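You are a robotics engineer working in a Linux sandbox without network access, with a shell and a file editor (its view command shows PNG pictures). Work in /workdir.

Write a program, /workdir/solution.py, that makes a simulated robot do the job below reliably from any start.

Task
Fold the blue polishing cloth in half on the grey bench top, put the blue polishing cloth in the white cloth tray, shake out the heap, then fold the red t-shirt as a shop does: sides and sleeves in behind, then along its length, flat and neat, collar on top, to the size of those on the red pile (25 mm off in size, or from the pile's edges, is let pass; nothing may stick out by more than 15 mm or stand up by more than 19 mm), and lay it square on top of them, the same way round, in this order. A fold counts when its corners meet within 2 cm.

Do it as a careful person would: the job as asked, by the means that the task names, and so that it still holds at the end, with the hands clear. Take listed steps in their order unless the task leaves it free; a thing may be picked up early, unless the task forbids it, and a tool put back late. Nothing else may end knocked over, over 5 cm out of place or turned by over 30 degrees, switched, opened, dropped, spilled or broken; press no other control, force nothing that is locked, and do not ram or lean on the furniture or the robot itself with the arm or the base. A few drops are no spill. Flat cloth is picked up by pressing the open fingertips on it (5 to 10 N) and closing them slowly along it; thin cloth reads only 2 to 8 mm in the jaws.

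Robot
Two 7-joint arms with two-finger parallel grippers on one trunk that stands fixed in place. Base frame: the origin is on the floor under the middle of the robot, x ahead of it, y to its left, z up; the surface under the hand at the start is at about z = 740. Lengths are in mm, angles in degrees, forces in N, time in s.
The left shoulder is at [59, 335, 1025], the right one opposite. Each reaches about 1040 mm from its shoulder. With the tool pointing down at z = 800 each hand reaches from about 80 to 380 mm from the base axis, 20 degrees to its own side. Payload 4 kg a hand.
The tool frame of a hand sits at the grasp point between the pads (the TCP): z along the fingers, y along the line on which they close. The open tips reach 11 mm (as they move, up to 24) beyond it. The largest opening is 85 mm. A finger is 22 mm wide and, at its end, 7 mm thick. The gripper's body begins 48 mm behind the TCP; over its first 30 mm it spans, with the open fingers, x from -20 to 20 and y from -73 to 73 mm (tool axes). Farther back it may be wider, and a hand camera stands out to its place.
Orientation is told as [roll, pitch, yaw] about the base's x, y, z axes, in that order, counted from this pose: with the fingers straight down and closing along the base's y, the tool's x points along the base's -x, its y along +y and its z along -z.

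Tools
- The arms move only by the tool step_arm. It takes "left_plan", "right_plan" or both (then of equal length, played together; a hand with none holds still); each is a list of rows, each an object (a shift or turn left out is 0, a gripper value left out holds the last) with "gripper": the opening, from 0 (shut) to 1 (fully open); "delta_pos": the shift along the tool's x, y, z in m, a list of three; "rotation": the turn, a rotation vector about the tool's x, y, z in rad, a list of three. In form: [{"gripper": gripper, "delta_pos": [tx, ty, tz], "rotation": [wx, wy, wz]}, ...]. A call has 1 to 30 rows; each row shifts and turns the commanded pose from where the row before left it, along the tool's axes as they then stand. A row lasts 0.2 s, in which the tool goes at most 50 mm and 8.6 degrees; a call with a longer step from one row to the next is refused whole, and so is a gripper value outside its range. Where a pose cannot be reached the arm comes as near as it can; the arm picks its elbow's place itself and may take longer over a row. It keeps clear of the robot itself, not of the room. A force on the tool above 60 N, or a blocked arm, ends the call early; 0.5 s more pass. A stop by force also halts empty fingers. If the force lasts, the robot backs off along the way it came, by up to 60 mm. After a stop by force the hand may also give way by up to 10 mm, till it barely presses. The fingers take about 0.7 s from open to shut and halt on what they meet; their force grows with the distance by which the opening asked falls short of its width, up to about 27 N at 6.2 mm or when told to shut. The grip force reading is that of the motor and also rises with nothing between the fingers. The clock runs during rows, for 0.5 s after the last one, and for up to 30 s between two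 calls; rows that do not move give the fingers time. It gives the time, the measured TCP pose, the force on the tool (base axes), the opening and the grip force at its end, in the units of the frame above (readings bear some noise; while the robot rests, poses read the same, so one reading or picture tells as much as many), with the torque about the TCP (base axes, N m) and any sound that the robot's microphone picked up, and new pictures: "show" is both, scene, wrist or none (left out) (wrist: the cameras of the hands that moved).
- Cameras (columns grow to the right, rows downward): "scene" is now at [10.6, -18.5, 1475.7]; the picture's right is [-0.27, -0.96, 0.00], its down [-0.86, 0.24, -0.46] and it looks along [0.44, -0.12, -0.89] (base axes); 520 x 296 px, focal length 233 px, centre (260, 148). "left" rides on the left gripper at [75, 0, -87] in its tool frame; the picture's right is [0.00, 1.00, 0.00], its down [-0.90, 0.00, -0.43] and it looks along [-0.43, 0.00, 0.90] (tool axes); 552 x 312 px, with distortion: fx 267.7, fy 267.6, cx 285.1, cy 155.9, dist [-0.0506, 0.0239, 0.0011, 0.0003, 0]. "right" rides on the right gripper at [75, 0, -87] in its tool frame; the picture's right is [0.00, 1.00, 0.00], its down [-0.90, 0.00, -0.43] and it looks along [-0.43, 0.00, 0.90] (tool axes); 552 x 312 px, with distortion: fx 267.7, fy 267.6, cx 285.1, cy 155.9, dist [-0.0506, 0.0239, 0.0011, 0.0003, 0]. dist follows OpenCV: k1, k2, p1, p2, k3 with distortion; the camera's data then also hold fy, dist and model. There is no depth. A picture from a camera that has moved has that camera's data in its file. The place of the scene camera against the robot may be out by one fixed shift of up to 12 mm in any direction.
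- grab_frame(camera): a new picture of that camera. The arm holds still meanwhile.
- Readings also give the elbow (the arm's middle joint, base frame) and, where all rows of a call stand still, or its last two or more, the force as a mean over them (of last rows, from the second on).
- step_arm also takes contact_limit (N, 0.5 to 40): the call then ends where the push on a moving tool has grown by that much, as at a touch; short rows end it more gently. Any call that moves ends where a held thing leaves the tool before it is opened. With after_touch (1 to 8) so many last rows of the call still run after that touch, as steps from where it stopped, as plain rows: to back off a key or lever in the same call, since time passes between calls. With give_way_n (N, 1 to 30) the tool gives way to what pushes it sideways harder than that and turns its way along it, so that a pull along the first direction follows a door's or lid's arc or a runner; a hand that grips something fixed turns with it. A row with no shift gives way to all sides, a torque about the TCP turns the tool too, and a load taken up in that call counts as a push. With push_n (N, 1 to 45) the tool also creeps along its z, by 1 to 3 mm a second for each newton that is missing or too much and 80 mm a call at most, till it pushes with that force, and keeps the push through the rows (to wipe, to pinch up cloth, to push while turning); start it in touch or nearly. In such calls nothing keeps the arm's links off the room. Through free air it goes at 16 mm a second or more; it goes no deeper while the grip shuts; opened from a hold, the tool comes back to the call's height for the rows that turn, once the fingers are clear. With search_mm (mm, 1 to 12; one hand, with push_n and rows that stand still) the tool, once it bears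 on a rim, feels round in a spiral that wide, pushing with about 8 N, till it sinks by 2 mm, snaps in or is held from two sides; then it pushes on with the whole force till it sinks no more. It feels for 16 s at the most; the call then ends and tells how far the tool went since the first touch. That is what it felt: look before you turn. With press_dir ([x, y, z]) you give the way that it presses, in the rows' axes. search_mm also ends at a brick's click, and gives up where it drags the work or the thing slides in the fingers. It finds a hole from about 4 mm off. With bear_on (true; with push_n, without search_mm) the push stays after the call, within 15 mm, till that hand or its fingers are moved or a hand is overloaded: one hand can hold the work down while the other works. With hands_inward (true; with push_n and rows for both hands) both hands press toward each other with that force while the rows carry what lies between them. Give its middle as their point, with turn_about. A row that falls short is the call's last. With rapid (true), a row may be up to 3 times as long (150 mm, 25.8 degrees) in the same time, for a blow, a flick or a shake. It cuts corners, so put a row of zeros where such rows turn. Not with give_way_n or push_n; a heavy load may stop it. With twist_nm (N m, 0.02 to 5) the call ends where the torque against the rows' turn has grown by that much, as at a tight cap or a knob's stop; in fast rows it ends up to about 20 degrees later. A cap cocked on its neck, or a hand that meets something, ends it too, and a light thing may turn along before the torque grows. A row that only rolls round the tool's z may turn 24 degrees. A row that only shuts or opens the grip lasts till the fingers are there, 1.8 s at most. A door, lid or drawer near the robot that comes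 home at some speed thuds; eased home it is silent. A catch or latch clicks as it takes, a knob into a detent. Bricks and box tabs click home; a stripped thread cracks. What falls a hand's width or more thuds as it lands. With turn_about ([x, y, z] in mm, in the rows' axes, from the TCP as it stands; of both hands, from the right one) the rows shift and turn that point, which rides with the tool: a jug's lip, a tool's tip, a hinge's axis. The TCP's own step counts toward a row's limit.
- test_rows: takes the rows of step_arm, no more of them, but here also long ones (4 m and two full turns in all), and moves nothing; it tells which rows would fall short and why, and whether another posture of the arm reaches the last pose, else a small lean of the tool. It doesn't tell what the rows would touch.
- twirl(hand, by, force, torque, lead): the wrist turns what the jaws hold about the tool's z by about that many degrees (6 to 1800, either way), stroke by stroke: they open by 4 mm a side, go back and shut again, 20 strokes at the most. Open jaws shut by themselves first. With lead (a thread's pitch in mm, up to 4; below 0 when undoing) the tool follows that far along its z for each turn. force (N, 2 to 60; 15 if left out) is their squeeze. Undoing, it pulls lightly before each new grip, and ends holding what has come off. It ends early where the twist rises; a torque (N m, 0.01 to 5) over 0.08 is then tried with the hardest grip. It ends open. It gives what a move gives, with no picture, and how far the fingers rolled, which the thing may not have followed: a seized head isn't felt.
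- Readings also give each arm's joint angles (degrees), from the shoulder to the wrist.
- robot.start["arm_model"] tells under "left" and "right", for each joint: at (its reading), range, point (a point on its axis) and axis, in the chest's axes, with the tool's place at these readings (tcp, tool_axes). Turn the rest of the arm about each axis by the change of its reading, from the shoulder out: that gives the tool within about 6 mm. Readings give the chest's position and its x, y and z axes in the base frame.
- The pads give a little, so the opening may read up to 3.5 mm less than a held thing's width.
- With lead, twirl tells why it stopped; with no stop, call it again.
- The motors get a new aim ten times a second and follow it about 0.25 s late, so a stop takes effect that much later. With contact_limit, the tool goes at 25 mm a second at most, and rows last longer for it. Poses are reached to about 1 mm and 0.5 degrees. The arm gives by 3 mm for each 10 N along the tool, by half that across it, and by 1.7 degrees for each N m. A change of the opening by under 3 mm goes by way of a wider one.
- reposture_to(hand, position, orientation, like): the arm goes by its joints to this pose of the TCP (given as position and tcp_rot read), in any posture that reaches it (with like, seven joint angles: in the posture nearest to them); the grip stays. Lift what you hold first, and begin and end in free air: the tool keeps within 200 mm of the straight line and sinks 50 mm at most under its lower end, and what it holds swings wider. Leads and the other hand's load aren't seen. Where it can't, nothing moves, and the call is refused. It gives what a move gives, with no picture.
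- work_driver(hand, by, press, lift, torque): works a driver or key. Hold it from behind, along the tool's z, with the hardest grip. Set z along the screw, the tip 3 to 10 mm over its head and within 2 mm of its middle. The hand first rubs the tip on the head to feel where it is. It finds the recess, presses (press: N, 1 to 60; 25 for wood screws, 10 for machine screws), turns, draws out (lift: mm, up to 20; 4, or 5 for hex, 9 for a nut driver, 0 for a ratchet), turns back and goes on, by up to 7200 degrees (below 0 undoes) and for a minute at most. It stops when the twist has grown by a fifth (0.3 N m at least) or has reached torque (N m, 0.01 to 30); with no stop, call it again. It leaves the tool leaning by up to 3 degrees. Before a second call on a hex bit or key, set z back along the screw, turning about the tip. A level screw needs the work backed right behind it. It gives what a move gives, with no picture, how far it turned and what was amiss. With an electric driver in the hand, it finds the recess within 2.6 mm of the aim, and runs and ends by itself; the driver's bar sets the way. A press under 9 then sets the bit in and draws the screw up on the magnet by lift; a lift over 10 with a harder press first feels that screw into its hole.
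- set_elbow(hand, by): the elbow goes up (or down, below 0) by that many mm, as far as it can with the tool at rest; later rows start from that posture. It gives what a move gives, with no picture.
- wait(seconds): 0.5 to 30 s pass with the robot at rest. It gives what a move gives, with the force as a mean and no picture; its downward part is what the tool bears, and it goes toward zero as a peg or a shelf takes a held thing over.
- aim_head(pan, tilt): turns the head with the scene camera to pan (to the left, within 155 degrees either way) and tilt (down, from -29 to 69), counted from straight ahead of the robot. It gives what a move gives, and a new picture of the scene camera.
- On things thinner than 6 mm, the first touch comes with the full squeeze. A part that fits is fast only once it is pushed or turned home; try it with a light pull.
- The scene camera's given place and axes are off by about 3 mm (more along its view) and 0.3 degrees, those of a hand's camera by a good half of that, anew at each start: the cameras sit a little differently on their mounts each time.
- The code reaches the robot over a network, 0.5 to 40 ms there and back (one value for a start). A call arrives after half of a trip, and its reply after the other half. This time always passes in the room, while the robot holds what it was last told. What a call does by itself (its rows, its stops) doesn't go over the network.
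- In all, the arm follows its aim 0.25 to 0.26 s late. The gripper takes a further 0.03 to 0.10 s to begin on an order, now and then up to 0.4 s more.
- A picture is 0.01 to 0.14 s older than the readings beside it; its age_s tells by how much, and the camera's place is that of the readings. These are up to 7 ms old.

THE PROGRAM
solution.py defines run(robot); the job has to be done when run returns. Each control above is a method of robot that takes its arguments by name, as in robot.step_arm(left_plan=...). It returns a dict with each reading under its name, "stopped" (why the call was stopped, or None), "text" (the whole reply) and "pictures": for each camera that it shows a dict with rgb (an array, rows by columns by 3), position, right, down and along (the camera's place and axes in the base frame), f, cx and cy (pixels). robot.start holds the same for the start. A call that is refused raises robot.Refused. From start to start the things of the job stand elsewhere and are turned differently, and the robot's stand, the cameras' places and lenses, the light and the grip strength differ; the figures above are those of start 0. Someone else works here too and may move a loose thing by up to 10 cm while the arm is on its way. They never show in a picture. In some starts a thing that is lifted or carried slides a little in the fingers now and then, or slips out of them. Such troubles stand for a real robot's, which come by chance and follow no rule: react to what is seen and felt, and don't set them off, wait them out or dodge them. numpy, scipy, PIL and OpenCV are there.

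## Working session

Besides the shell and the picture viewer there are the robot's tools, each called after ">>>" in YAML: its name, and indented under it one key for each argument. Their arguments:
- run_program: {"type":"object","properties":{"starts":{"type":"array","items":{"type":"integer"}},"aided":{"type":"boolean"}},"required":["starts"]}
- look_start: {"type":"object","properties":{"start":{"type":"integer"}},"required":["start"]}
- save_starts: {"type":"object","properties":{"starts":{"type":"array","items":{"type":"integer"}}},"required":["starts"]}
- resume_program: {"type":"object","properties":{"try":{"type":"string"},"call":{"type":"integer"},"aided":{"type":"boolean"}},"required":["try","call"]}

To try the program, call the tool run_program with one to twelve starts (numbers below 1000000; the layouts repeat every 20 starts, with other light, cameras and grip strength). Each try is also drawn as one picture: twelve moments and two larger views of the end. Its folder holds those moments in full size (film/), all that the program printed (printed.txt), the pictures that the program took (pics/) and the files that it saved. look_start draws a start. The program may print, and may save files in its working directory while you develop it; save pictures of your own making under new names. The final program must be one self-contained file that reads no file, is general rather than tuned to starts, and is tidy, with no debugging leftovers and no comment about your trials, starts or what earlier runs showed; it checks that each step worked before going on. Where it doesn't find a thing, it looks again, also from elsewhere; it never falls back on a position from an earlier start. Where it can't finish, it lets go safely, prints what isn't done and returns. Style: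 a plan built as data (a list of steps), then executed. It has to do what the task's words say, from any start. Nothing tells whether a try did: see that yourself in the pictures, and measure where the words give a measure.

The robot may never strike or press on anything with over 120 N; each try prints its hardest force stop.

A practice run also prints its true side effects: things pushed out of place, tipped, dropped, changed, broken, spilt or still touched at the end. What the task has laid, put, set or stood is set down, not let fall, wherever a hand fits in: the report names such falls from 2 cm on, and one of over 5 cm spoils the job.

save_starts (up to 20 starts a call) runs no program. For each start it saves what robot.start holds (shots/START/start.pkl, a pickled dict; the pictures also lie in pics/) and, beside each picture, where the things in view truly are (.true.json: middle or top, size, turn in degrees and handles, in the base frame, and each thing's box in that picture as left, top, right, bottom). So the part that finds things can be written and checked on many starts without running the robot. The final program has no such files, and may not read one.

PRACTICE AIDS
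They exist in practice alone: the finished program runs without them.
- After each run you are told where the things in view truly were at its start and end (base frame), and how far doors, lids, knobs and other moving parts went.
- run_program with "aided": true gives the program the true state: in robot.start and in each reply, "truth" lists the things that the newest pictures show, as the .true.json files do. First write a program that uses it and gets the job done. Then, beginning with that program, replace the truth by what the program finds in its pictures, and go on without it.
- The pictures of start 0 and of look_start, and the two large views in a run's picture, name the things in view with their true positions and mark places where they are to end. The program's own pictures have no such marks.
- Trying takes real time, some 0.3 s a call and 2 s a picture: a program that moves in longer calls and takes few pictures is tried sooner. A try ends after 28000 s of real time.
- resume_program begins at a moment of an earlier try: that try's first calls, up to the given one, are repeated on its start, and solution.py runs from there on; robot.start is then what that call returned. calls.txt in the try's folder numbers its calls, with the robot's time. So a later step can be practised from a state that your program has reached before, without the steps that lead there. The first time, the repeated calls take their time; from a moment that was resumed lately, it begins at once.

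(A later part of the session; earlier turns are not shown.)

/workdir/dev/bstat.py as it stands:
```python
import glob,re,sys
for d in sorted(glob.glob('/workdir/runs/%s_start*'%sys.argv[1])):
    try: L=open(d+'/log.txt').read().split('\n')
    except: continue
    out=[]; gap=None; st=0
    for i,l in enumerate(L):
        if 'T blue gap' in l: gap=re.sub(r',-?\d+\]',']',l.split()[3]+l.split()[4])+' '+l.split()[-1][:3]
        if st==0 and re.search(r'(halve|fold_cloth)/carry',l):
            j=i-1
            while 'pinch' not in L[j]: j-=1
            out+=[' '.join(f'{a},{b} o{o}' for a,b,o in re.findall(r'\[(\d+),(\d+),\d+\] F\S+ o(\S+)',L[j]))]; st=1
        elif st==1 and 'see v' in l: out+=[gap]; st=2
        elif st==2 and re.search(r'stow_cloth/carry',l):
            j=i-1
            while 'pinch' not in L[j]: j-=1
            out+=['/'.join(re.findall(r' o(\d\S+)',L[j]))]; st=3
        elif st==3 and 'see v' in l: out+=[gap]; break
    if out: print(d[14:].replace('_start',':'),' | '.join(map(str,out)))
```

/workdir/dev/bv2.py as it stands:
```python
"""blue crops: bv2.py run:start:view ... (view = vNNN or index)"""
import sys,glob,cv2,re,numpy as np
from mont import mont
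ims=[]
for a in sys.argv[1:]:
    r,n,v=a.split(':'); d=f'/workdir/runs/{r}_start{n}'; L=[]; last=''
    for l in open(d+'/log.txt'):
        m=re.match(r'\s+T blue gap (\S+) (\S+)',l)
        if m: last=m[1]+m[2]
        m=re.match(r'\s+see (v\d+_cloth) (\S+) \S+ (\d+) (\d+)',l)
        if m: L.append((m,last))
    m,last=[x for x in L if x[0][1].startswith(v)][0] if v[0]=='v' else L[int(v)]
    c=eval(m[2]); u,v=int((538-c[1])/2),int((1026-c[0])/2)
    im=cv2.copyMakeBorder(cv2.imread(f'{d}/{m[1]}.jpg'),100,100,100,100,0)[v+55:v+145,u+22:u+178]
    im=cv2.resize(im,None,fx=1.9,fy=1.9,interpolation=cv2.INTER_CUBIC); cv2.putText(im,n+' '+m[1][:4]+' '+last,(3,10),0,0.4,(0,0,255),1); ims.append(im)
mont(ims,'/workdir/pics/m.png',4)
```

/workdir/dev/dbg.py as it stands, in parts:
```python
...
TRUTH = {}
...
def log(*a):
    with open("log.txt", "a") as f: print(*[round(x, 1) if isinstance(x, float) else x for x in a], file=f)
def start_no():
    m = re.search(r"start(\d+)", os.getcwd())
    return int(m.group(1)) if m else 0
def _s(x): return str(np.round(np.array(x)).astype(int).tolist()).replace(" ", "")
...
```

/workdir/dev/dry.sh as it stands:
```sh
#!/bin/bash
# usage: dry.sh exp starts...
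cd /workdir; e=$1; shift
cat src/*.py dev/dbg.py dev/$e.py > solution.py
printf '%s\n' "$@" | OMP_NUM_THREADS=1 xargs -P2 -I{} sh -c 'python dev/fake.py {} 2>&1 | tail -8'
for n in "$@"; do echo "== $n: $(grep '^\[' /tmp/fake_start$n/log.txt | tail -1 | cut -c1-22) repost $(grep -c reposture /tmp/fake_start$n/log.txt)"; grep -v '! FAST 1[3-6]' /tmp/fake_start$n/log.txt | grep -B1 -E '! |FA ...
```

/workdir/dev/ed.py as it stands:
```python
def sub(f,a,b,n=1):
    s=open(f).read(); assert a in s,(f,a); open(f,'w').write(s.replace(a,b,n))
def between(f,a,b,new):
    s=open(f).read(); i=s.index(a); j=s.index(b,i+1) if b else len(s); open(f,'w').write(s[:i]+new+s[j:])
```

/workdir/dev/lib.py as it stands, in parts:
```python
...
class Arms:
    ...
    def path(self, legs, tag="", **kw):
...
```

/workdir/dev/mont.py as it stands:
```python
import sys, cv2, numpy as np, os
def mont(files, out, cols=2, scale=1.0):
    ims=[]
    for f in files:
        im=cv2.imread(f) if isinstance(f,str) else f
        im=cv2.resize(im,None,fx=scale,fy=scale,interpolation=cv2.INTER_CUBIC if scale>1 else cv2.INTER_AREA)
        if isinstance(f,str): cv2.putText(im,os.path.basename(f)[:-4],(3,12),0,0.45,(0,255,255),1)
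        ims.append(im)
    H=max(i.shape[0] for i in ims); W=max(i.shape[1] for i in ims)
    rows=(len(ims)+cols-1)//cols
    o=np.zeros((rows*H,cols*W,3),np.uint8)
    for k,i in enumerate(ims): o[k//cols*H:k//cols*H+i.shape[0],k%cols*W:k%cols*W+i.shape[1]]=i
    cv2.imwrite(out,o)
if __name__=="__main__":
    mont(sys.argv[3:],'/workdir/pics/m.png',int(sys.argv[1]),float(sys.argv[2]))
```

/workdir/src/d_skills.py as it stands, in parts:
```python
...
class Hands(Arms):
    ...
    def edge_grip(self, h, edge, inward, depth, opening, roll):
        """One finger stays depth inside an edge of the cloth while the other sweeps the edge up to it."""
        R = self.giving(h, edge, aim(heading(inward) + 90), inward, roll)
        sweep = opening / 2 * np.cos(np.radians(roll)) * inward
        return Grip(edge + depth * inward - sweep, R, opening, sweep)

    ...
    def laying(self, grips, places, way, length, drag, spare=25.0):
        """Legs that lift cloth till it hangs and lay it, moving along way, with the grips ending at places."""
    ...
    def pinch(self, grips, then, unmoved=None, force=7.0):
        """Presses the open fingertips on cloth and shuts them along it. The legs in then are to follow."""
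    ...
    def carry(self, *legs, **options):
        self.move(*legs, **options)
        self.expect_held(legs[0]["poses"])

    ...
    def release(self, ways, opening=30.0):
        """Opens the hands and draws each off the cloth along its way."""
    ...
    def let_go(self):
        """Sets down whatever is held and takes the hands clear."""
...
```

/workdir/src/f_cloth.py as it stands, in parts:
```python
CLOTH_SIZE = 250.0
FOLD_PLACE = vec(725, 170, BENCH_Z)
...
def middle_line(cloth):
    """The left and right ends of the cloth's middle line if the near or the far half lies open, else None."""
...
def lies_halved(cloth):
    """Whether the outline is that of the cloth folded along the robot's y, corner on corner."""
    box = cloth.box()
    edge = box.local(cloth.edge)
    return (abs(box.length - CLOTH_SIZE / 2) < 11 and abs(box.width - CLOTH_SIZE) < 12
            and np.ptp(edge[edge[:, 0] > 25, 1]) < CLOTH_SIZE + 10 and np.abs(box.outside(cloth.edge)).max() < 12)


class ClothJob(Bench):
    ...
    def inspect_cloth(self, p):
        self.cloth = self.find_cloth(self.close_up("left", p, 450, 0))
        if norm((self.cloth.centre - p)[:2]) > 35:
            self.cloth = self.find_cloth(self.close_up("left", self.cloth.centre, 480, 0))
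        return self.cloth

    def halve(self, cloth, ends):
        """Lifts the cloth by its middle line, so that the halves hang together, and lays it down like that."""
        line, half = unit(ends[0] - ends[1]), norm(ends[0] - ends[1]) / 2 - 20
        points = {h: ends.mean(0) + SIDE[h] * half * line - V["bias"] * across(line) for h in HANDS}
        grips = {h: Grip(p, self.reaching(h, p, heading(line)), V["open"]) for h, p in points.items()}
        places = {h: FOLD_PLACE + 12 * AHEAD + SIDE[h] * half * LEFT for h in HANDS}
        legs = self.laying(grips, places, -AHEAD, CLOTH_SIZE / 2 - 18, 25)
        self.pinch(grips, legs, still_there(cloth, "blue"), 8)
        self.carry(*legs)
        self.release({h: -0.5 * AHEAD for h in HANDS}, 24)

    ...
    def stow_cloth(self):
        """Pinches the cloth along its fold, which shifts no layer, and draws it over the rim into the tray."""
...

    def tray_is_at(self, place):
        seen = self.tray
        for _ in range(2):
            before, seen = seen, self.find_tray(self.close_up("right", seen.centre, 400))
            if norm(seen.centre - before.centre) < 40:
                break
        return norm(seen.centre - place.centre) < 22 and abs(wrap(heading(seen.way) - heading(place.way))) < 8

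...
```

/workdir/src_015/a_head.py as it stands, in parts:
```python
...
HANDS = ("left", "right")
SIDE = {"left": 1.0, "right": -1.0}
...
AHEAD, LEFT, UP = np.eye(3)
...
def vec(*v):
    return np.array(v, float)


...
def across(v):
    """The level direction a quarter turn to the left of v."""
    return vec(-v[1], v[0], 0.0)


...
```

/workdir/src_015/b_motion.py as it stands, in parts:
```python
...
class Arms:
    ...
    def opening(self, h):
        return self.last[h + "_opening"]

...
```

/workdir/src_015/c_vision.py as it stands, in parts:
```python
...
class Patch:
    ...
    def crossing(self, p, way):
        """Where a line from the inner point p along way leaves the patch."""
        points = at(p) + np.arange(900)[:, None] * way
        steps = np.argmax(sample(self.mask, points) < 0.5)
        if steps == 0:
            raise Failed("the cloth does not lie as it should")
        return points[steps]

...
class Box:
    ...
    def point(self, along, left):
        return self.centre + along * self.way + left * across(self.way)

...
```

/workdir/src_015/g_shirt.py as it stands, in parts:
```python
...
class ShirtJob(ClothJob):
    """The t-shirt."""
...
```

>>> run_program:
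  starts: [60,61,62,63,64,65,66,67,68,69,70,71]
  aided: true

```text
start 60: the program ran to its end; ended at 47 s after 20 calls; force stops 0; side effects: sl cloth is still touched; picture: runs/016_start60/film.png
truly, at the start (base frame, mm): blue polishing cloth middle [722.0, 288.0, 741.0], its own corners [[594.0, 419.0, 742.0], [589.0, 169.0, 741.0], [842.0, 162.0, 741.0], [846.0, 412.0, 741.0]], 100% lying open; white cloth tray top [427.0, 221.0, 744.0], turned -101.0 degrees; red t-shirt middle [462.0, -133.0, 784.0], its own corners (two of the hem, then the upper outer ends) [[368.0, -140.0, 743.0], [472.0, -114.0, 742.0], [381.0, -258.0, 752.0], [393.0, -73.0, 741.0]], the middle of its top edge [571.0, -164.0, 744.0], 12% lying open; white cloth tray middle [427.0, 221.0, 752.0], turned -101.0 degrees
truly, at the end (base frame, mm): blue polishing cloth middle [726.0, 284.0, 741.0], its own corners [[609.0, 418.0, 742.0], [608.0, 168.0, 741.0], [823.0, 152.0, 741.0], [850.0, 399.0, 741.0]], 97% lying open; white cloth tray top [427.0, 221.0, 744.0], turned -101.0 degrees; red t-shirt middle [462.0, -133.0, 784.0], its own corners (two of the hem, then the upper outer ends) [[368.0, -140.0, 743.0], [472.0, -114.0, 742.0], [381.0, -258.0, 752.0], [393.0, -73.0, 741.0]], the middle of its top edge [571.0, -164.0, 744.0], 12% lying open; white cloth tray middle [427.0, 221.0, 752.0], turned -101.0 degrees

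start 61: the program ran to its end; ended at 87 s after 40 calls; force stops 0; side effects: sl tray was pushed out of place; sl cloth is still touched; picture: runs/016_start61/film.png
truly, at the start (base frame, mm): blue polishing cloth middle [722.0, 288.0, 741.0], its own corners [[594.0, 419.0, 742.0], [589.0, 169.0, 741.0], [842.0, 162.0, 741.0], [846.0, 412.0, 741.0]], 100% lying open; white cloth tray top [368.0, 218.0, 744.0], turned -76.0 degrees; red t-shirt middle [462.0, -133.0, 784.0], its own corners (two of the hem, then the upper outer ends) [[368.0, -140.0, 743.0], [472.0, -114.0, 742.0], [381.0, -258.0, 752.0], [393.0, -73.0, 741.0]], the middle of its top edge [571.0, -164.0, 744.0], 12% lying open; white cloth tray middle [368.0, 218.0, 752.0], turned -76.0 degrees
truly, at the end (base frame, mm): blue polishing cloth middle [787.0, 163.0, 744.0], its own corners [[844.0, 288.0, 741.0], [826.0, 39.0, 741.0], [827.0, 40.0, 746.0], [837.0, 287.0, 743.0]], 44% lying open; white cloth tray top [481.0, 221.0, 744.0], turned -90.0 degrees; red t-shirt middle [462.0, -133.0, 784.0], its own corners (two of the hem, then the upper outer ends) [[368.0, -140.0, 743.0], [472.0, -114.0, 742.0], [381.0, -258.0, 752.0], [393.0, -73.0, 741.0]], the middle of its top edge [571.0, -164.0, 744.0], 12% lying open; white cloth tray middle [481.0, 221.0, 752.0], turned -90.0 degrees

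start 62: the program ran to its end; ended at 109 s after 46 calls; force stops 0; side effects: sl tray was pushed out of place; picture: runs/016_start62/film.png
truly, at the start (base frame, mm): blue polishing cloth middle [722.0, 288.0, 741.0], its own corners [[594.0, 419.0, 742.0], [589.0, 169.0, 741.0], [842.0, 162.0, 741.0], [846.0, 412.0, 741.0]], 100% lying open; grey bench top top [598.0, -165.0, 740.0], turned -90.0 degrees; white cloth tray top [421.0, 247.0, 744.0], turned -107.0 degrees; red t-shirt middle [477.0, -154.0, 794.0], its own corners (two of the hem, then the upper outer ends) [[560.0, -193.0, 742.0], [535.0, -175.0, 742.0], [566.0, -105.0, 766.0], [555.0, -113.0, 741.0]], the middle of its top edge [448.0, -144.0, 827.0], 10% lying open; white cloth tray middle [421.0, 247.0, 752.0], turned -107.0 degrees
truly, at the end (base frame, mm): blue polishing cloth middle [486.0, 216.0, 749.0], its own corners [[493.0, 343.0, 745.0], [525.0, 102.0, 745.0], [554.0, 97.0, 745.0], [538.0, 343.0, 745.0]], 50% lying open; grey bench top top [598.0, -165.0, 740.0], turned -90.0 degrees; white cloth tray top [479.0, 222.0, 744.0], turned -90.0 degrees; red t-shirt middle [477.0, -154.0, 794.0], its own corners (two of the hem, then the upper outer ends) [[560.0, -193.0, 742.0], [535.0, -175.0, 742.0], [566.0, -105.0, 766.0], [555.0, -113.0, 741.0]], the middle of its top edge [448.0, -144.0, 827.0], 10% lying open; white cloth tray middle [479.0, 222.0, 752.0], turned -90.0 degrees; folded red t-shirt middle [521.0, -539.0, 777.0], turned -101.0 degrees

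start 63: the program ran to its end; ended at 44 s after 20 calls; force stops 0; side effects: sl cloth is still touched; picture: runs/016_start63/film.png
truly, at the start (base frame, mm): blue polishing cloth middle [722.0, 288.0, 741.0], its own corners [[594.0, 419.0, 742.0], [589.0, 169.0, 741.0], [842.0, 162.0, 741.0], [846.0, 412.0, 741.0]], 100% lying open; grey bench top top [598.0, -165.0, 740.0], turned -90.0 degrees; white cloth tray top [418.0, 246.0, 744.0], turned -80.0 degrees; red t-shirt middle [462.0, -133.0, 784.0], its own corners (two of the hem, then the upper outer ends) [[368.0, -140.0, 743.0], [472.0, -114.0, 742.0], [381.0, -258.0, 752.0], [393.0, -73.0, 741.0]], the middle of its top edge [571.0, -164.0, 744.0], 12% lying open; white cloth tray middle [418.0, 246.0, 752.0], turned -80.0 degrees
truly, at the end (base frame, mm): blue polishing cloth middle [725.0, 287.0, 741.0], its own corners [[609.0, 417.0, 742.0], [609.0, 167.0, 741.0], [828.0, 161.0, 741.0], [838.0, 410.0, 741.0]], 93% lying open; white cloth tray top [418.0, 246.0, 744.0], turned -80.0 degrees; red t-shirt middle [462.0, -133.0, 784.0], its own corners (two of the hem, then the upper outer ends) [[368.0, -140.0, 743.0], [472.0, -114.0, 742.0], [381.0, -258.0, 752.0], [393.0, -73.0, 741.0]], the middle of its top edge [571.0, -164.0, 744.0], 12% lying open; white cloth tray middle [418.0, 246.0, 752.0], turned -80.0 degrees

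start 64: the program ran to its end; ended at 85 s after 41 calls; force stops 0; side effects: sl tray was pushed out of place; sl cloth is still touched; picture: runs/016_start64/film.png
truly, at the start (base frame, mm): blue polishing cloth middle [722.0, 288.0, 741.0], its own corners [[594.0, 419.0, 742.0], [589.0, 169.0, 741.0], [842.0, 162.0, 741.0], [846.0, 412.0, 741.0]], 100% lying open; white cloth tray top [350.0, 286.0, 744.0], turned -81.0 degrees; red t-shirt middle [462.0, -157.0, 794.0], its own corners (two of the hem, then the upper outer ends) [[380.0, -118.0, 742.0], [405.0, -136.0, 742.0], [374.0, -205.0, 766.0], [385.0, -198.0, 741.0]], the middle of its top edge [492.0, -167.0, 827.0], 10% lying open; white cloth tray middle [350.0, 286.0, 752.0], turned -81.0 degrees
truly, at the end (base frame, mm): blue polishing cloth middle [789.0, 165.0, 743.0], its own corners [[840.0, 293.0, 741.0], [842.0, 44.0, 741.0], [835.0, 49.0, 743.0], [830.0, 290.0, 743.0]], 48% lying open; white cloth tray top [484.0, 220.0, 744.0], turned -90.0 degrees; red t-shirt middle [462.0, -157.0, 794.0], its own corners (two of the hem, then the upper outer ends) [[380.0, -118.0, 742.0], [405.0, -136.0, 742.0], [374.0, -205.0, 766.0], [385.0, -198.0, 741.0]], the middle of its top edge [492.0, -167.0, 827.0], 10% lying open; white cloth tray middle [484.0, 220.0, 752.0], turned -90.0 degrees

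start 65: the program ran to its end; ended at 94 s after 42 calls; force stops 0; side effects: sl tray was pushed out of place; sl cloth is still touched; picture: runs/016_start65/film.png
truly, at the start (base frame, mm): blue polishing cloth middle [722.0, 288.0, 741.0], its own corners [[594.0, 419.0, 742.0], [589.0, 169.0, 741.0], [842.0, 162.0, 741.0], [846.0, 412.0, 741.0]], 100% lying open; white cloth tray top [354.0, 212.0, 744.0], turned -93.0 degrees; red t-shirt middle [462.0, -133.0, 784.0], its own corners (two of the hem, then the upper outer ends) [[368.0, -140.0, 743.0], [472.0, -114.0, 742.0], [381.0, -258.0, 752.0], [393.0, -73.0, 741.0]], the middle of its top edge [571.0, -164.0, 744.0], 12% lying open; white cloth tray middle [354.0, 212.0, 752.0], turned -93.0 degrees
truly, at the end (base frame, mm): blue polishing cloth middle [782.0, 160.0, 745.0], its own corners [[839.0, 284.0, 741.0], [814.0, 42.0, 741.0], [814.0, 38.0, 744.0], [834.0, 280.0, 743.0]], 45% lying open; white cloth tray top [480.0, 221.0, 744.0], turned -90.0 degrees; red t-shirt middle [462.0, -133.0, 784.0], its own corners (two of the hem, then the upper outer ends) [[368.0, -140.0, 743.0], [472.0, -114.0, 742.0], [381.0, -258.0, 752.0], [393.0, -73.0, 741.0]], the middle of its top edge [571.0, -164.0, 744.0], 12% lying open; white cloth tray middle [480.0, 221.0, 752.0], turned -90.0 degrees

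start 66: the program ran to its end; ended at 48 s after 20 calls; force stops 0; side effects: sl cloth is still touched; picture: runs/016_start66/film.png
truly, at the start (base frame, mm): blue polishing cloth middle [722.0, 288.0, 741.0], its own corners [[594.0, 419.0, 742.0], [589.0, 170.0, 741.0], [842.0, 163.0, 741.0], [846.0, 412.0, 741.0]], 100% lying open; grey bench top top [598.0, -165.0, 740.0], turned -90.0 degrees; white cloth tray top [439.0, 267.0, 744.0], turned -94.0 degrees; red t-shirt middle [478.0, -178.0, 784.0], its own corners (two of the hem, then the upper outer ends) [[572.0, -170.0, 743.0], [468.0, -196.0, 742.0], [559.0, -52.0, 752.0], [547.0, -237.0, 741.0]], the middle of its top edge [369.0, -146.0, 744.0], 12% lying open; white cloth tray middle [439.0, 267.0, 752.0], turned -94.0 degrees
truly, at the end (base frame, mm): blue polishing cloth middle [724.0, 285.0, 742.0], its own corners [[604.0, 416.0, 742.0], [605.0, 166.0, 741.0], [821.0, 154.0, 741.0], [847.0, 402.0, 741.0]], 97% lying open; white cloth tray top [439.0, 267.0, 744.0], turned -94.0 degrees; red t-shirt middle [478.0, -178.0, 784.0], its own corners (two of the hem, then the upper outer ends) [[572.0, -170.0, 743.0], [468.0, -196.0, 742.0], [559.0, -52.0, 752.0], [547.0, -237.0, 741.0]], the middle of its top edge [369.0, -146.0, 744.0], 12% lying open; white cloth tray middle [439.0, 267.0, 752.0], turned -94.0 degrees

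start 67: the program ran to its end; ended at 22 s after 17 calls; force stops 0; side effects: sl cloth is still touched; picture: runs/016_start67/film.png
truly, at the start (base frame, mm): blue polishing cloth middle [722.0, 288.0, 741.0], its own corners [[594.0, 419.0, 742.0], [589.0, 169.0, 741.0], [842.0, 162.0, 741.0], [846.0, 412.0, 741.0]], 100% lying open; grey bench top top [598.0, -165.0, 740.0], turned -90.0 degrees; white cloth tray top [414.0, 218.0, 744.0], turned -70.0 degrees; red t-shirt middle [478.0, -178.0, 784.0], its own corners (two of the hem, then the upper outer ends) [[572.0, -170.0, 743.0], [468.0, -196.0, 742.0], [559.0, -53.0, 752.0], [547.0, -237.0, 741.0]], the middle of its top edge [369.0, -146.0, 744.0], 12% lying open; white cloth tray middle [414.0, 218.0, 752.0], turned -70.0 degrees
truly, at the end (base frame, mm): blue polishing cloth middle [728.0, 284.0, 743.0], its own corners [[612.0, 412.0, 742.0], [623.0, 165.0, 741.0], [818.0, 152.0, 741.0], [848.0, 399.0, 741.0]], 91% lying open; white cloth tray top [414.0, 218.0, 744.0], turned -70.0 degrees; red t-shirt middle [478.0, -178.0, 784.0], its own corners (two of the hem, then the upper outer ends) [[572.0, -170.0, 743.0], [468.0, -196.0, 742.0], [559.0, -53.0, 752.0], [547.0, -237.0, 741.0]], the middle of its top edge [369.0, -146.0, 744.0], 12% lying open; white cloth tray middle [414.0, 218.0, 752.0], turned -70.0 degrees

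start 68: the program ran to its end; ended at 87 s after 43 calls; force stops 0; side effects: sl tray was pushed out of place; picture: runs/016_start68/film.png
truly, at the start (base frame, mm): blue polishing cloth middle [722.0, 288.0, 741.0], its own corners [[594.0, 419.0, 742.0], [589.0, 169.0, 741.0], [842.0, 162.0, 741.0], [846.0, 412.0, 741.0]], 100% lying open; grey bench top top [598.0, -165.0, 740.0], turned -90.0 degrees; white cloth tray top [349.0, 229.0, 744.0], turned -94.0 degrees; red t-shirt middle [477.0, -154.0, 794.0], its own corners (two of the hem, then the upper outer ends) [[560.0, -193.0, 742.0], [535.0, -175.0, 742.0], [566.0, -105.0, 766.0], [555.0, -113.0, 741.0]], the middle of its top edge [448.0, -144.0, 827.0], 10% lying open; white cloth tray middle [349.0, 229.0, 752.0], turned -94.0 degrees
truly, at the end (base frame, mm): blue polishing cloth middle [491.0, 207.0, 746.0], its own corners [[559.0, 332.0, 745.0], [550.0, 83.0, 745.0], [525.0, 78.0, 747.0], [556.0, 325.0, 747.0]], 53% lying open; grey bench top top [598.0, -165.0, 740.0], turned -90.0 degrees; white cloth tray top [483.0, 223.0, 744.0], turned -90.0 degrees; red t-shirt middle [477.0, -154.0, 794.0], its own corners (two of the hem, then the upper outer ends) [[560.0, -193.0, 742.0], [535.0, -175.0, 742.0], [566.0, -105.0, 766.0], [555.0, -113.0, 741.0]], the middle of its top edge [448.0, -144.0, 827.0], 10% lying open; white cloth tray middle [483.0, 223.0, 752.0], turned -90.0 degrees

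start 69: the program ran to its end; ended at 28 s after 17 calls; force stops 0; side effects: sl cloth is still touched; picture: runs/016_start69/film.png
truly, at the start (base frame, mm): blue polishing cloth middle [722.0, 288.0, 741.0], its own corners [[594.0, 419.0, 742.0], [589.0, 169.0, 741.0], [842.0, 162.0, 741.0], [846.0, 412.0, 741.0]], 100% lying open; grey bench top top [598.0, -165.0, 740.0], turned -90.0 degrees; white cloth tray top [411.0, 205.0, 744.0], turned -113.0 degrees; red t-shirt middle [462.0, -133.0, 784.0], its own corners (two of the hem, then the upper outer ends) [[368.0, -140.0, 743.0], [472.0, -114.0, 742.0], [381.0, -258.0, 752.0], [393.0, -73.0, 741.0]], the middle of its top edge [571.0, -164.0, 744.0], 12% lying open; white cloth tray middle [411.0, 205.0, 752.0], turned -113.0 degrees
truly, at the end (base frame, mm): blue polishing cloth middle [806.0, 117.0, 752.0], its own corners [[734.0, 96.0, 742.0], [790.0, 63.0, 741.0], [818.0, -8.0, 741.0], [898.0, 213.0, 741.0]], 48% lying open; white cloth tray top [411.0, 205.0, 744.0], turned -113.0 degrees; red t-shirt middle [462.0, -133.0, 784.0], its own corners (two of the hem, then the upper outer ends) [[368.0, -140.0, 743.0], [472.0, -114.0, 742.0], [381.0, -258.0, 752.0], [393.0, -73.0, 741.0]], the middle of its top edge [571.0, -164.0, 744.0], 12% lying open; white cloth tray middle [411.0, 205.0, 752.0], turned -113.0 degrees

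start 70: the program ran to its end; ended at 87 s after 50 calls; force stops 0; side effects: sl tray was pushed out of place; picture: runs/016_start70/film.png
truly, at the start (base frame, mm): blue polishing cloth middle [722.0, 288.0, 741.0], its own corners [[594.0, 419.0, 742.0], [589.0, 169.0, 741.0], [842.0, 162.0, 741.0], [846.0, 412.0, 741.0]], 100% lying open; white cloth tray top [400.0, 196.0, 744.0], turned -70.0 degrees; red t-shirt middle [462.0, -157.0, 794.0], its own corners (two of the hem, then the upper outer ends) [[380.0, -118.0, 742.0], [405.0, -136.0, 742.0], [374.0, -205.0, 766.0], [385.0, -198.0, 741.0]], the middle of its top edge [492.0, -167.0, 827.0], 10% lying open; white cloth tray middle [400.0, 196.0, 752.0], turned -70.0 degrees
truly, at the end (base frame, mm): blue polishing cloth middle [484.0, 222.0, 748.0], its own corners [[530.0, 350.0, 745.0], [530.0, 101.0, 745.0], [531.0, 96.0, 749.0], [545.0, 342.0, 745.0]], 51% lying open; grey bench top top [598.0, -165.0, 740.0], turned -90.0 degrees; white cloth tray top [479.0, 223.0, 744.0], turned -90.0 degrees; red t-shirt middle [462.0, -157.0, 794.0], its own corners (two of the hem, then the upper outer ends) [[380.0, -118.0, 742.0], [405.0, -136.0, 742.0], [374.0, -205.0, 766.0], [385.0, -198.0, 741.0]], the middle of its top edge [492.0, -167.0, 827.0], 10% lying open; white cloth tray middle [479.0, 223.0, 752.0], turned -90.0 degrees

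start 71: the program ran to its end; ended at 91 s after 44 calls; force stops 0; side effects: sl tray was pushed out of place; picture: runs/016_start71/film.png
truly, at the start (base frame, mm): blue polishing cloth middle [722.0, 288.0, 741.0], its own corners [[594.0, 419.0, 742.0], [589.0, 170.0, 741.0], [842.0, 163.0, 741.0], [846.0, 412.0, 741.0]], 100% lying open; grey bench top top [598.0, -165.0, 740.0], turned -90.0 degrees; white cloth tray top [369.0, 262.0, 744.0], turned -89.0 degrees; red t-shirt middle [462.0, -132.0, 784.0], its own corners (two of the hem, then the upper outer ends) [[368.0, -140.0, 743.0], [472.0, -114.0, 742.0], [381.0, -258.0, 752.0], [393.0, -73.0, 741.0]], the middle of its top edge [571.0, -164.0, 744.0], 12% lying open; white cloth tray middle [369.0, 262.0, 752.0], turned -89.0 degrees
truly, at the end (base frame, mm): blue polishing cloth middle [493.0, 218.0, 748.0], its own corners [[551.0, 339.0, 745.0], [516.0, 95.0, 745.0], [547.0, 96.0, 745.0], [551.0, 343.0, 747.0]], 49% lying open; grey bench top top [598.0, -165.0, 740.0], turned -90.0 degrees; white cloth tray top [481.0, 220.0, 744.0], turned -90.0 degrees; red t-shirt middle [462.0, -132.0, 784.0], its own corners (two of the hem, then the upper outer ends) [[368.0, -140.0, 743.0], [472.0, -114.0, 742.0], [381.0, -258.0, 752.0], [393.0, -73.0, 741.0]], the middle of its top edge [571.0, -164.0, 744.0], 12% lying open; white cloth tray middle [481.0, 220.0, 752.0], turned -90.0 degrees
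```

```bash
cd /workdir; python dev/bstat.py 016; grep -h FAILED runs/016_start*/log.txt | cut -c1-90; python dev/bv2.py 016:61:1 016:62:1 016:64:1 016:65:1 016:68:1 016:70:1 016:71:1 015:49:1 016:62:-1 016:68:-1 016:70:-1 016:71:-1
```

```text
016:61 723,393 o2.2 716,180 o2.1 | [6,-3][-3,-4] 762
016:62 716,392 o6.9 711,181 o3.0 | [-36,11][-4,13] 772 | 4.9/2.3 | [-45,0][-29,5] 776
016:64 724,392 o2.6 721,179 o6.9 | [6,1][0,1] 759
016:65 726,392 o2.3 719,178 o5.1 | [4,0][-4,4] 766
016:68 721,393 o2.3 716,178 o2.8 | [5,3][-3,-1] 764 | 4.4/3.7 | [3,7][25,5] 765
016:69 727,391 o2.0 724,176 o7.7
016:70 727,390 o2.3 721,177 o2.7 | [-7,10][-13,9] 759 | 3.4/2.5 | [-15,8][-1,5] 765
016:71 725,391 o2.5 721,180 o3.2 | [3,-2][-24,-1] 769 | 4.0/4.8 | [0,-4][-32,-1] 768
RESULT FAILED the left hand holds nothing
RESULT FAILED the left hand holds nothing
RESULT FAILED the blue cloth does not lie folded in the tray
RESULT FAILED the left hand holds nothing
RESULT FAILED the left hand holds nothing
RESULT FAILED the left hand holds nothing
RESULT FAILED the left hand holds nothing
RESULT FAILED the left hand holds nothing
RESULT FAILED the left hand holds nothing
RESULT FAILED the blue cloth does not lie folded in the tray
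RESULT FAILED the blue cloth does not lie folded in the tray
```

View /workdir/pics/m.png

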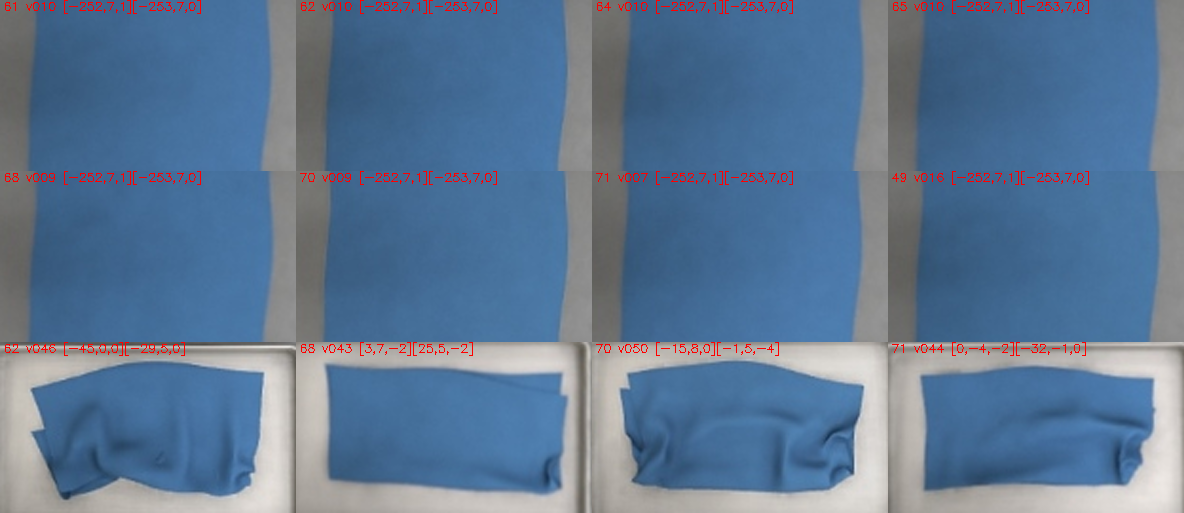

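```bash
cd /workdir && ls runs/015_start48/pics | head -40 | tr '\n' ' '; grep -n 'stow_cloth' runs/015_start48/log.txt | head -3 | cut -c1-100; grep -n -A22 'def stow_cloth' src_009/*.py | cut -d- -f3- | head -24
```

```text
000_left.json 000_left.png 000_right.json 000_right.png 000_scene.json 000_scene.png 001_scene.json 001_scene.png 006_left.json 006_left.png 007_right.json 007_right.png 008_scene.json 008_scene.png 010_right.json 010_right.png 012_right.json 012_right.png 015_left.json 015_left.png 016_right.json 016_right.png 017_scene.json 017_scene.png 019_left.json 019_left.png 024_left.json 024_left.png 025_right.json 025_right.png 037_left.json 037_left.png 039_right.json 039_right.png 047_right.json 047_right.png 050_left.json 050_left.png 052_left.json 052_left.png 47:STEP stow_cloth 39
51:[45 77s t=79.7] stow_cloth/pinch 6 | l [718,262,774] F[-0.1,0.0,-0.8] o48.2 j[16,51,14,89,-23,18,
52:[46 78s t=81.2] stow_cloth/pinch 1 | l [718,262,772] F[-1.2,-1.6,3.2] o48.8 j[16,51,14,89,-23,17,
src_009/f_cloth.py:25:    def stow_cloth(self):
        """Takes the folded cloth by its fold and lays it in the tray."""
        cloth = self.cloth
        box = cloth.box()
        tray = self.find_tray(self.close_up("left", self.tray.centre, 420, 0))
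        half = box.width / 2 - 28
        grips = {h: self.edge_grip(h, box.point(-box.length / 2, SIDE[h] * half), box.way, 23, 42, V["broll"], 15 - 15 * SIDE[h])
                 for h in HANDS}
        places = {h: tray.point(SIDE[h] * half, 20 - box.length / 2) for h in HANDS}
        legs = self.laying(grips, places, -across(tray.way), box.length - 15, 10, 45)
        self.pinch(grips, legs, still_there(cloth, "blue"), 5)
        self.carry(*legs)
        self.release({h: -0.4 * across(tray.way) for h in HANDS}, 20)
        self.cloth = self.find_cloth(self.close_up("left", tray.centre, 360, 0), TRAY_FLOOR_Z + 3)

    def slide_tray(self, places, tilt):
        """Takes the tray by the rim at its right end and slides it through these places."""
        def holding(box, opening=0.0, height=0.0):
            return tips_at(at(box.point(3 - TRAY_LENGTH / 2, 0), TRAY_FLOOR_Z + 5 + height), aim(heading(box.way) - 90, tilt), opening)

        tray = self.tray
        legs = [leg(right=holding(tray, 30, 130), left=self.watching("left")), leg(30, right=holding(tray, 30, 25)),
                leg(12, right=holding(tray, 30))]
```

```bash
cd /workdir && cat > dev/wv.py <<'E'
"""wrist pictures just before the stow"""
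import sys,glob,cv2,json,numpy as np
from mont import mont
ims=[]
for a in sys.argv[1:]:
    r,n=a.split(':'); d=f'/workdir/runs/{r}_start{n}/pics/'
    for h in ('left','right'):
        F=[(f,json.load(open(f[:-3]+'json'))) for f in sorted(glob.glob(d+f'0[0-7]?_{h}.png'))]
        F=[(f,j) for f,j in F if j['position'][2]<1060 and j['position'][0]>500]
        f,j=F[1]; A=np.array([j['right'],j['down'],j['along']]); p=A@(np.array([745,165,745])-j['position']); u,v=p[:2]/p[2]*j['f']+(j['cx'],j['cy'])
        im=cv2.imread(f); M=np.array([[1.25,0,190-1.25*u],[0,1.25,130-1.25*v]])
        im=cv2.warpAffine(im,M,(380,260),flags=cv2.INTER_CUBIC); cv2.putText(im,n+h[0],(3,12),0,.5,(0,0,255)); ims.append(im)
mont(ims,'/workdir/pics/m.png',4)
E
python dev/wv.py 015:48 015:49 015:50 015:55 015:45 015:53
```

```text
(no output)
```

View /workdir/pics/m.png

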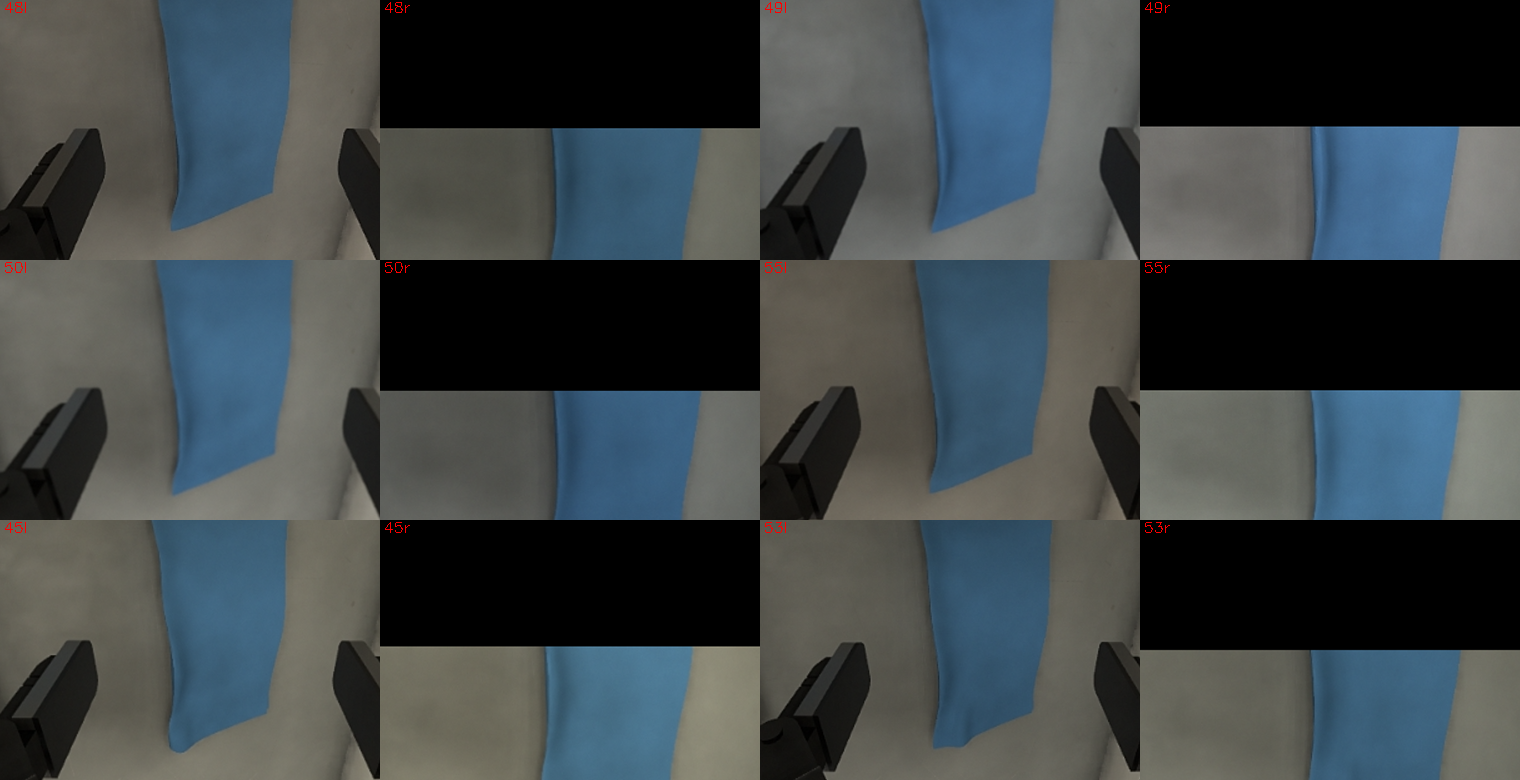

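```bash
cd /workdir && python - <<'E'
import sys; sys.path.insert(0,'dev')
from ed import *
f='src/f_cloth.py'
old=open('src_015/f_cloth.py').read(); i=old.index('    def stow_cloth('); j=old.index('    def tray_is_at')
between(f,'    def stow_cloth(','    def tray_is_at',old[i:j])
sub(f,' - V["bias"] * across(line) for',' for')
E
cat > dev/e11.py <<'E'

_v = start_no() % 12
EDGE = [(38, 56, 0, 8), (44, 62, -3, 7), (31, 48, 0, 8), (46, 40, 0, 8), (20, 42, 14, 5), (18, 44, 33, 4)]
V = dict(open=33, edge=EDGE[_v % 6], inset=[28, 40][_v // 6])
def check_time(): pass

def regrip(self):
    cloth = self.cloth
    box = cloth.box()
    half = CLOTH_SIZE / 2 - V["inset"]
    grips = {h: self.edge_grip(h, cloth.crossing(box.point(0, SIDE[h] * half), -box.way), box.way, *V["edge"][:3]) for h in HANDS}
    places = {h: FOLD_PLACE + 12 * AHEAD + SIDE[h] * half * LEFT for h in HANDS}
    legs = self.laying(grips, places, -AHEAD, CLOTH_SIZE / 2 - V["edge"][0], 35)
    self.pinch(grips, legs, None, V["edge"][3])
    o = self.opening("left"), self.opening("right")
    self.carry(*legs)
    self.release({h: -0.5 * AHEAD for h in HANDS}, 24)
    return o

def run(robot):
    j = ShirtJob(robot); log("RESULT", V["edge"], V["inset"])
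    def see(o=""):
        j.inspect_cloth(FOLD_PLACE + 60 * AHEAD)
        if TRUTH:
            C = np.array(TRUTH["blue polishing cloth"]["own_corners"])
            log("RESULT", o, _s((C[0] - C[3])[:2]) + _s((C[1] - C[2])[:2]), "H" if lies_halved(j.cloth) else "-")
    try:
        cloth = j.inspect_cloth(vec(722, 288, 740))
        j.halve(cloth, middle_line(cloth)); see()
    except Failed as e:
        log("RESULT FAILED", e); return
    for _ in range(4):
        try: see(regrip(j))
        except Failed as e:
            log("RESULT FAILED", e); j.let_go(); see()
E
dev/dry.sh e11 72 73
```

```text
== 72: [55 5s t=162.2] close_ repost 6
== 73: [47 4s t=107.2] close_ repost 2
   see v016_cloth [786,172,742] -0.8 127 252
   plan cost parts 54.6 38.0 gap 41.9 22 23 shelf (-22, 9) (-90, 16)
[17] pinch/begin 12 | l [740,270,894] j[9,57,12,42,-11,78,-90] | r [712,76,905] j[34,60,-7,38,16,65,49]
   plan cost 93.5
[21] regrip/carry 23 | l [720,267,766] j[6,53,-3,107,-17,-25,-78] | r [720,73,766] j[55,65,27,73,30,14,13] 
    ! MISS left 6 
    ! MISS right 3
   see v024_cloth [786,172,742] -0.8 127 252
   plan cost parts 54.7 38.0 gap 41.8 22 23 shelf (-22, 9) (-90, 16)
[25] pinch/begin 12 | l [740,270,894] j[9,57,13,42,-12,78,-89] | r [712,76,905] j[34,60,-6,38,16,65,49]
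   plan cost 93.5
[29] regrip/carry 23 | l [720,267,766] j[5,53,-5,107,-19,-26,-76] | r [720,73,766] j[55,65,27,73,30,14,14] 
    ! MISS left 6 
    ! MISS right 3
```

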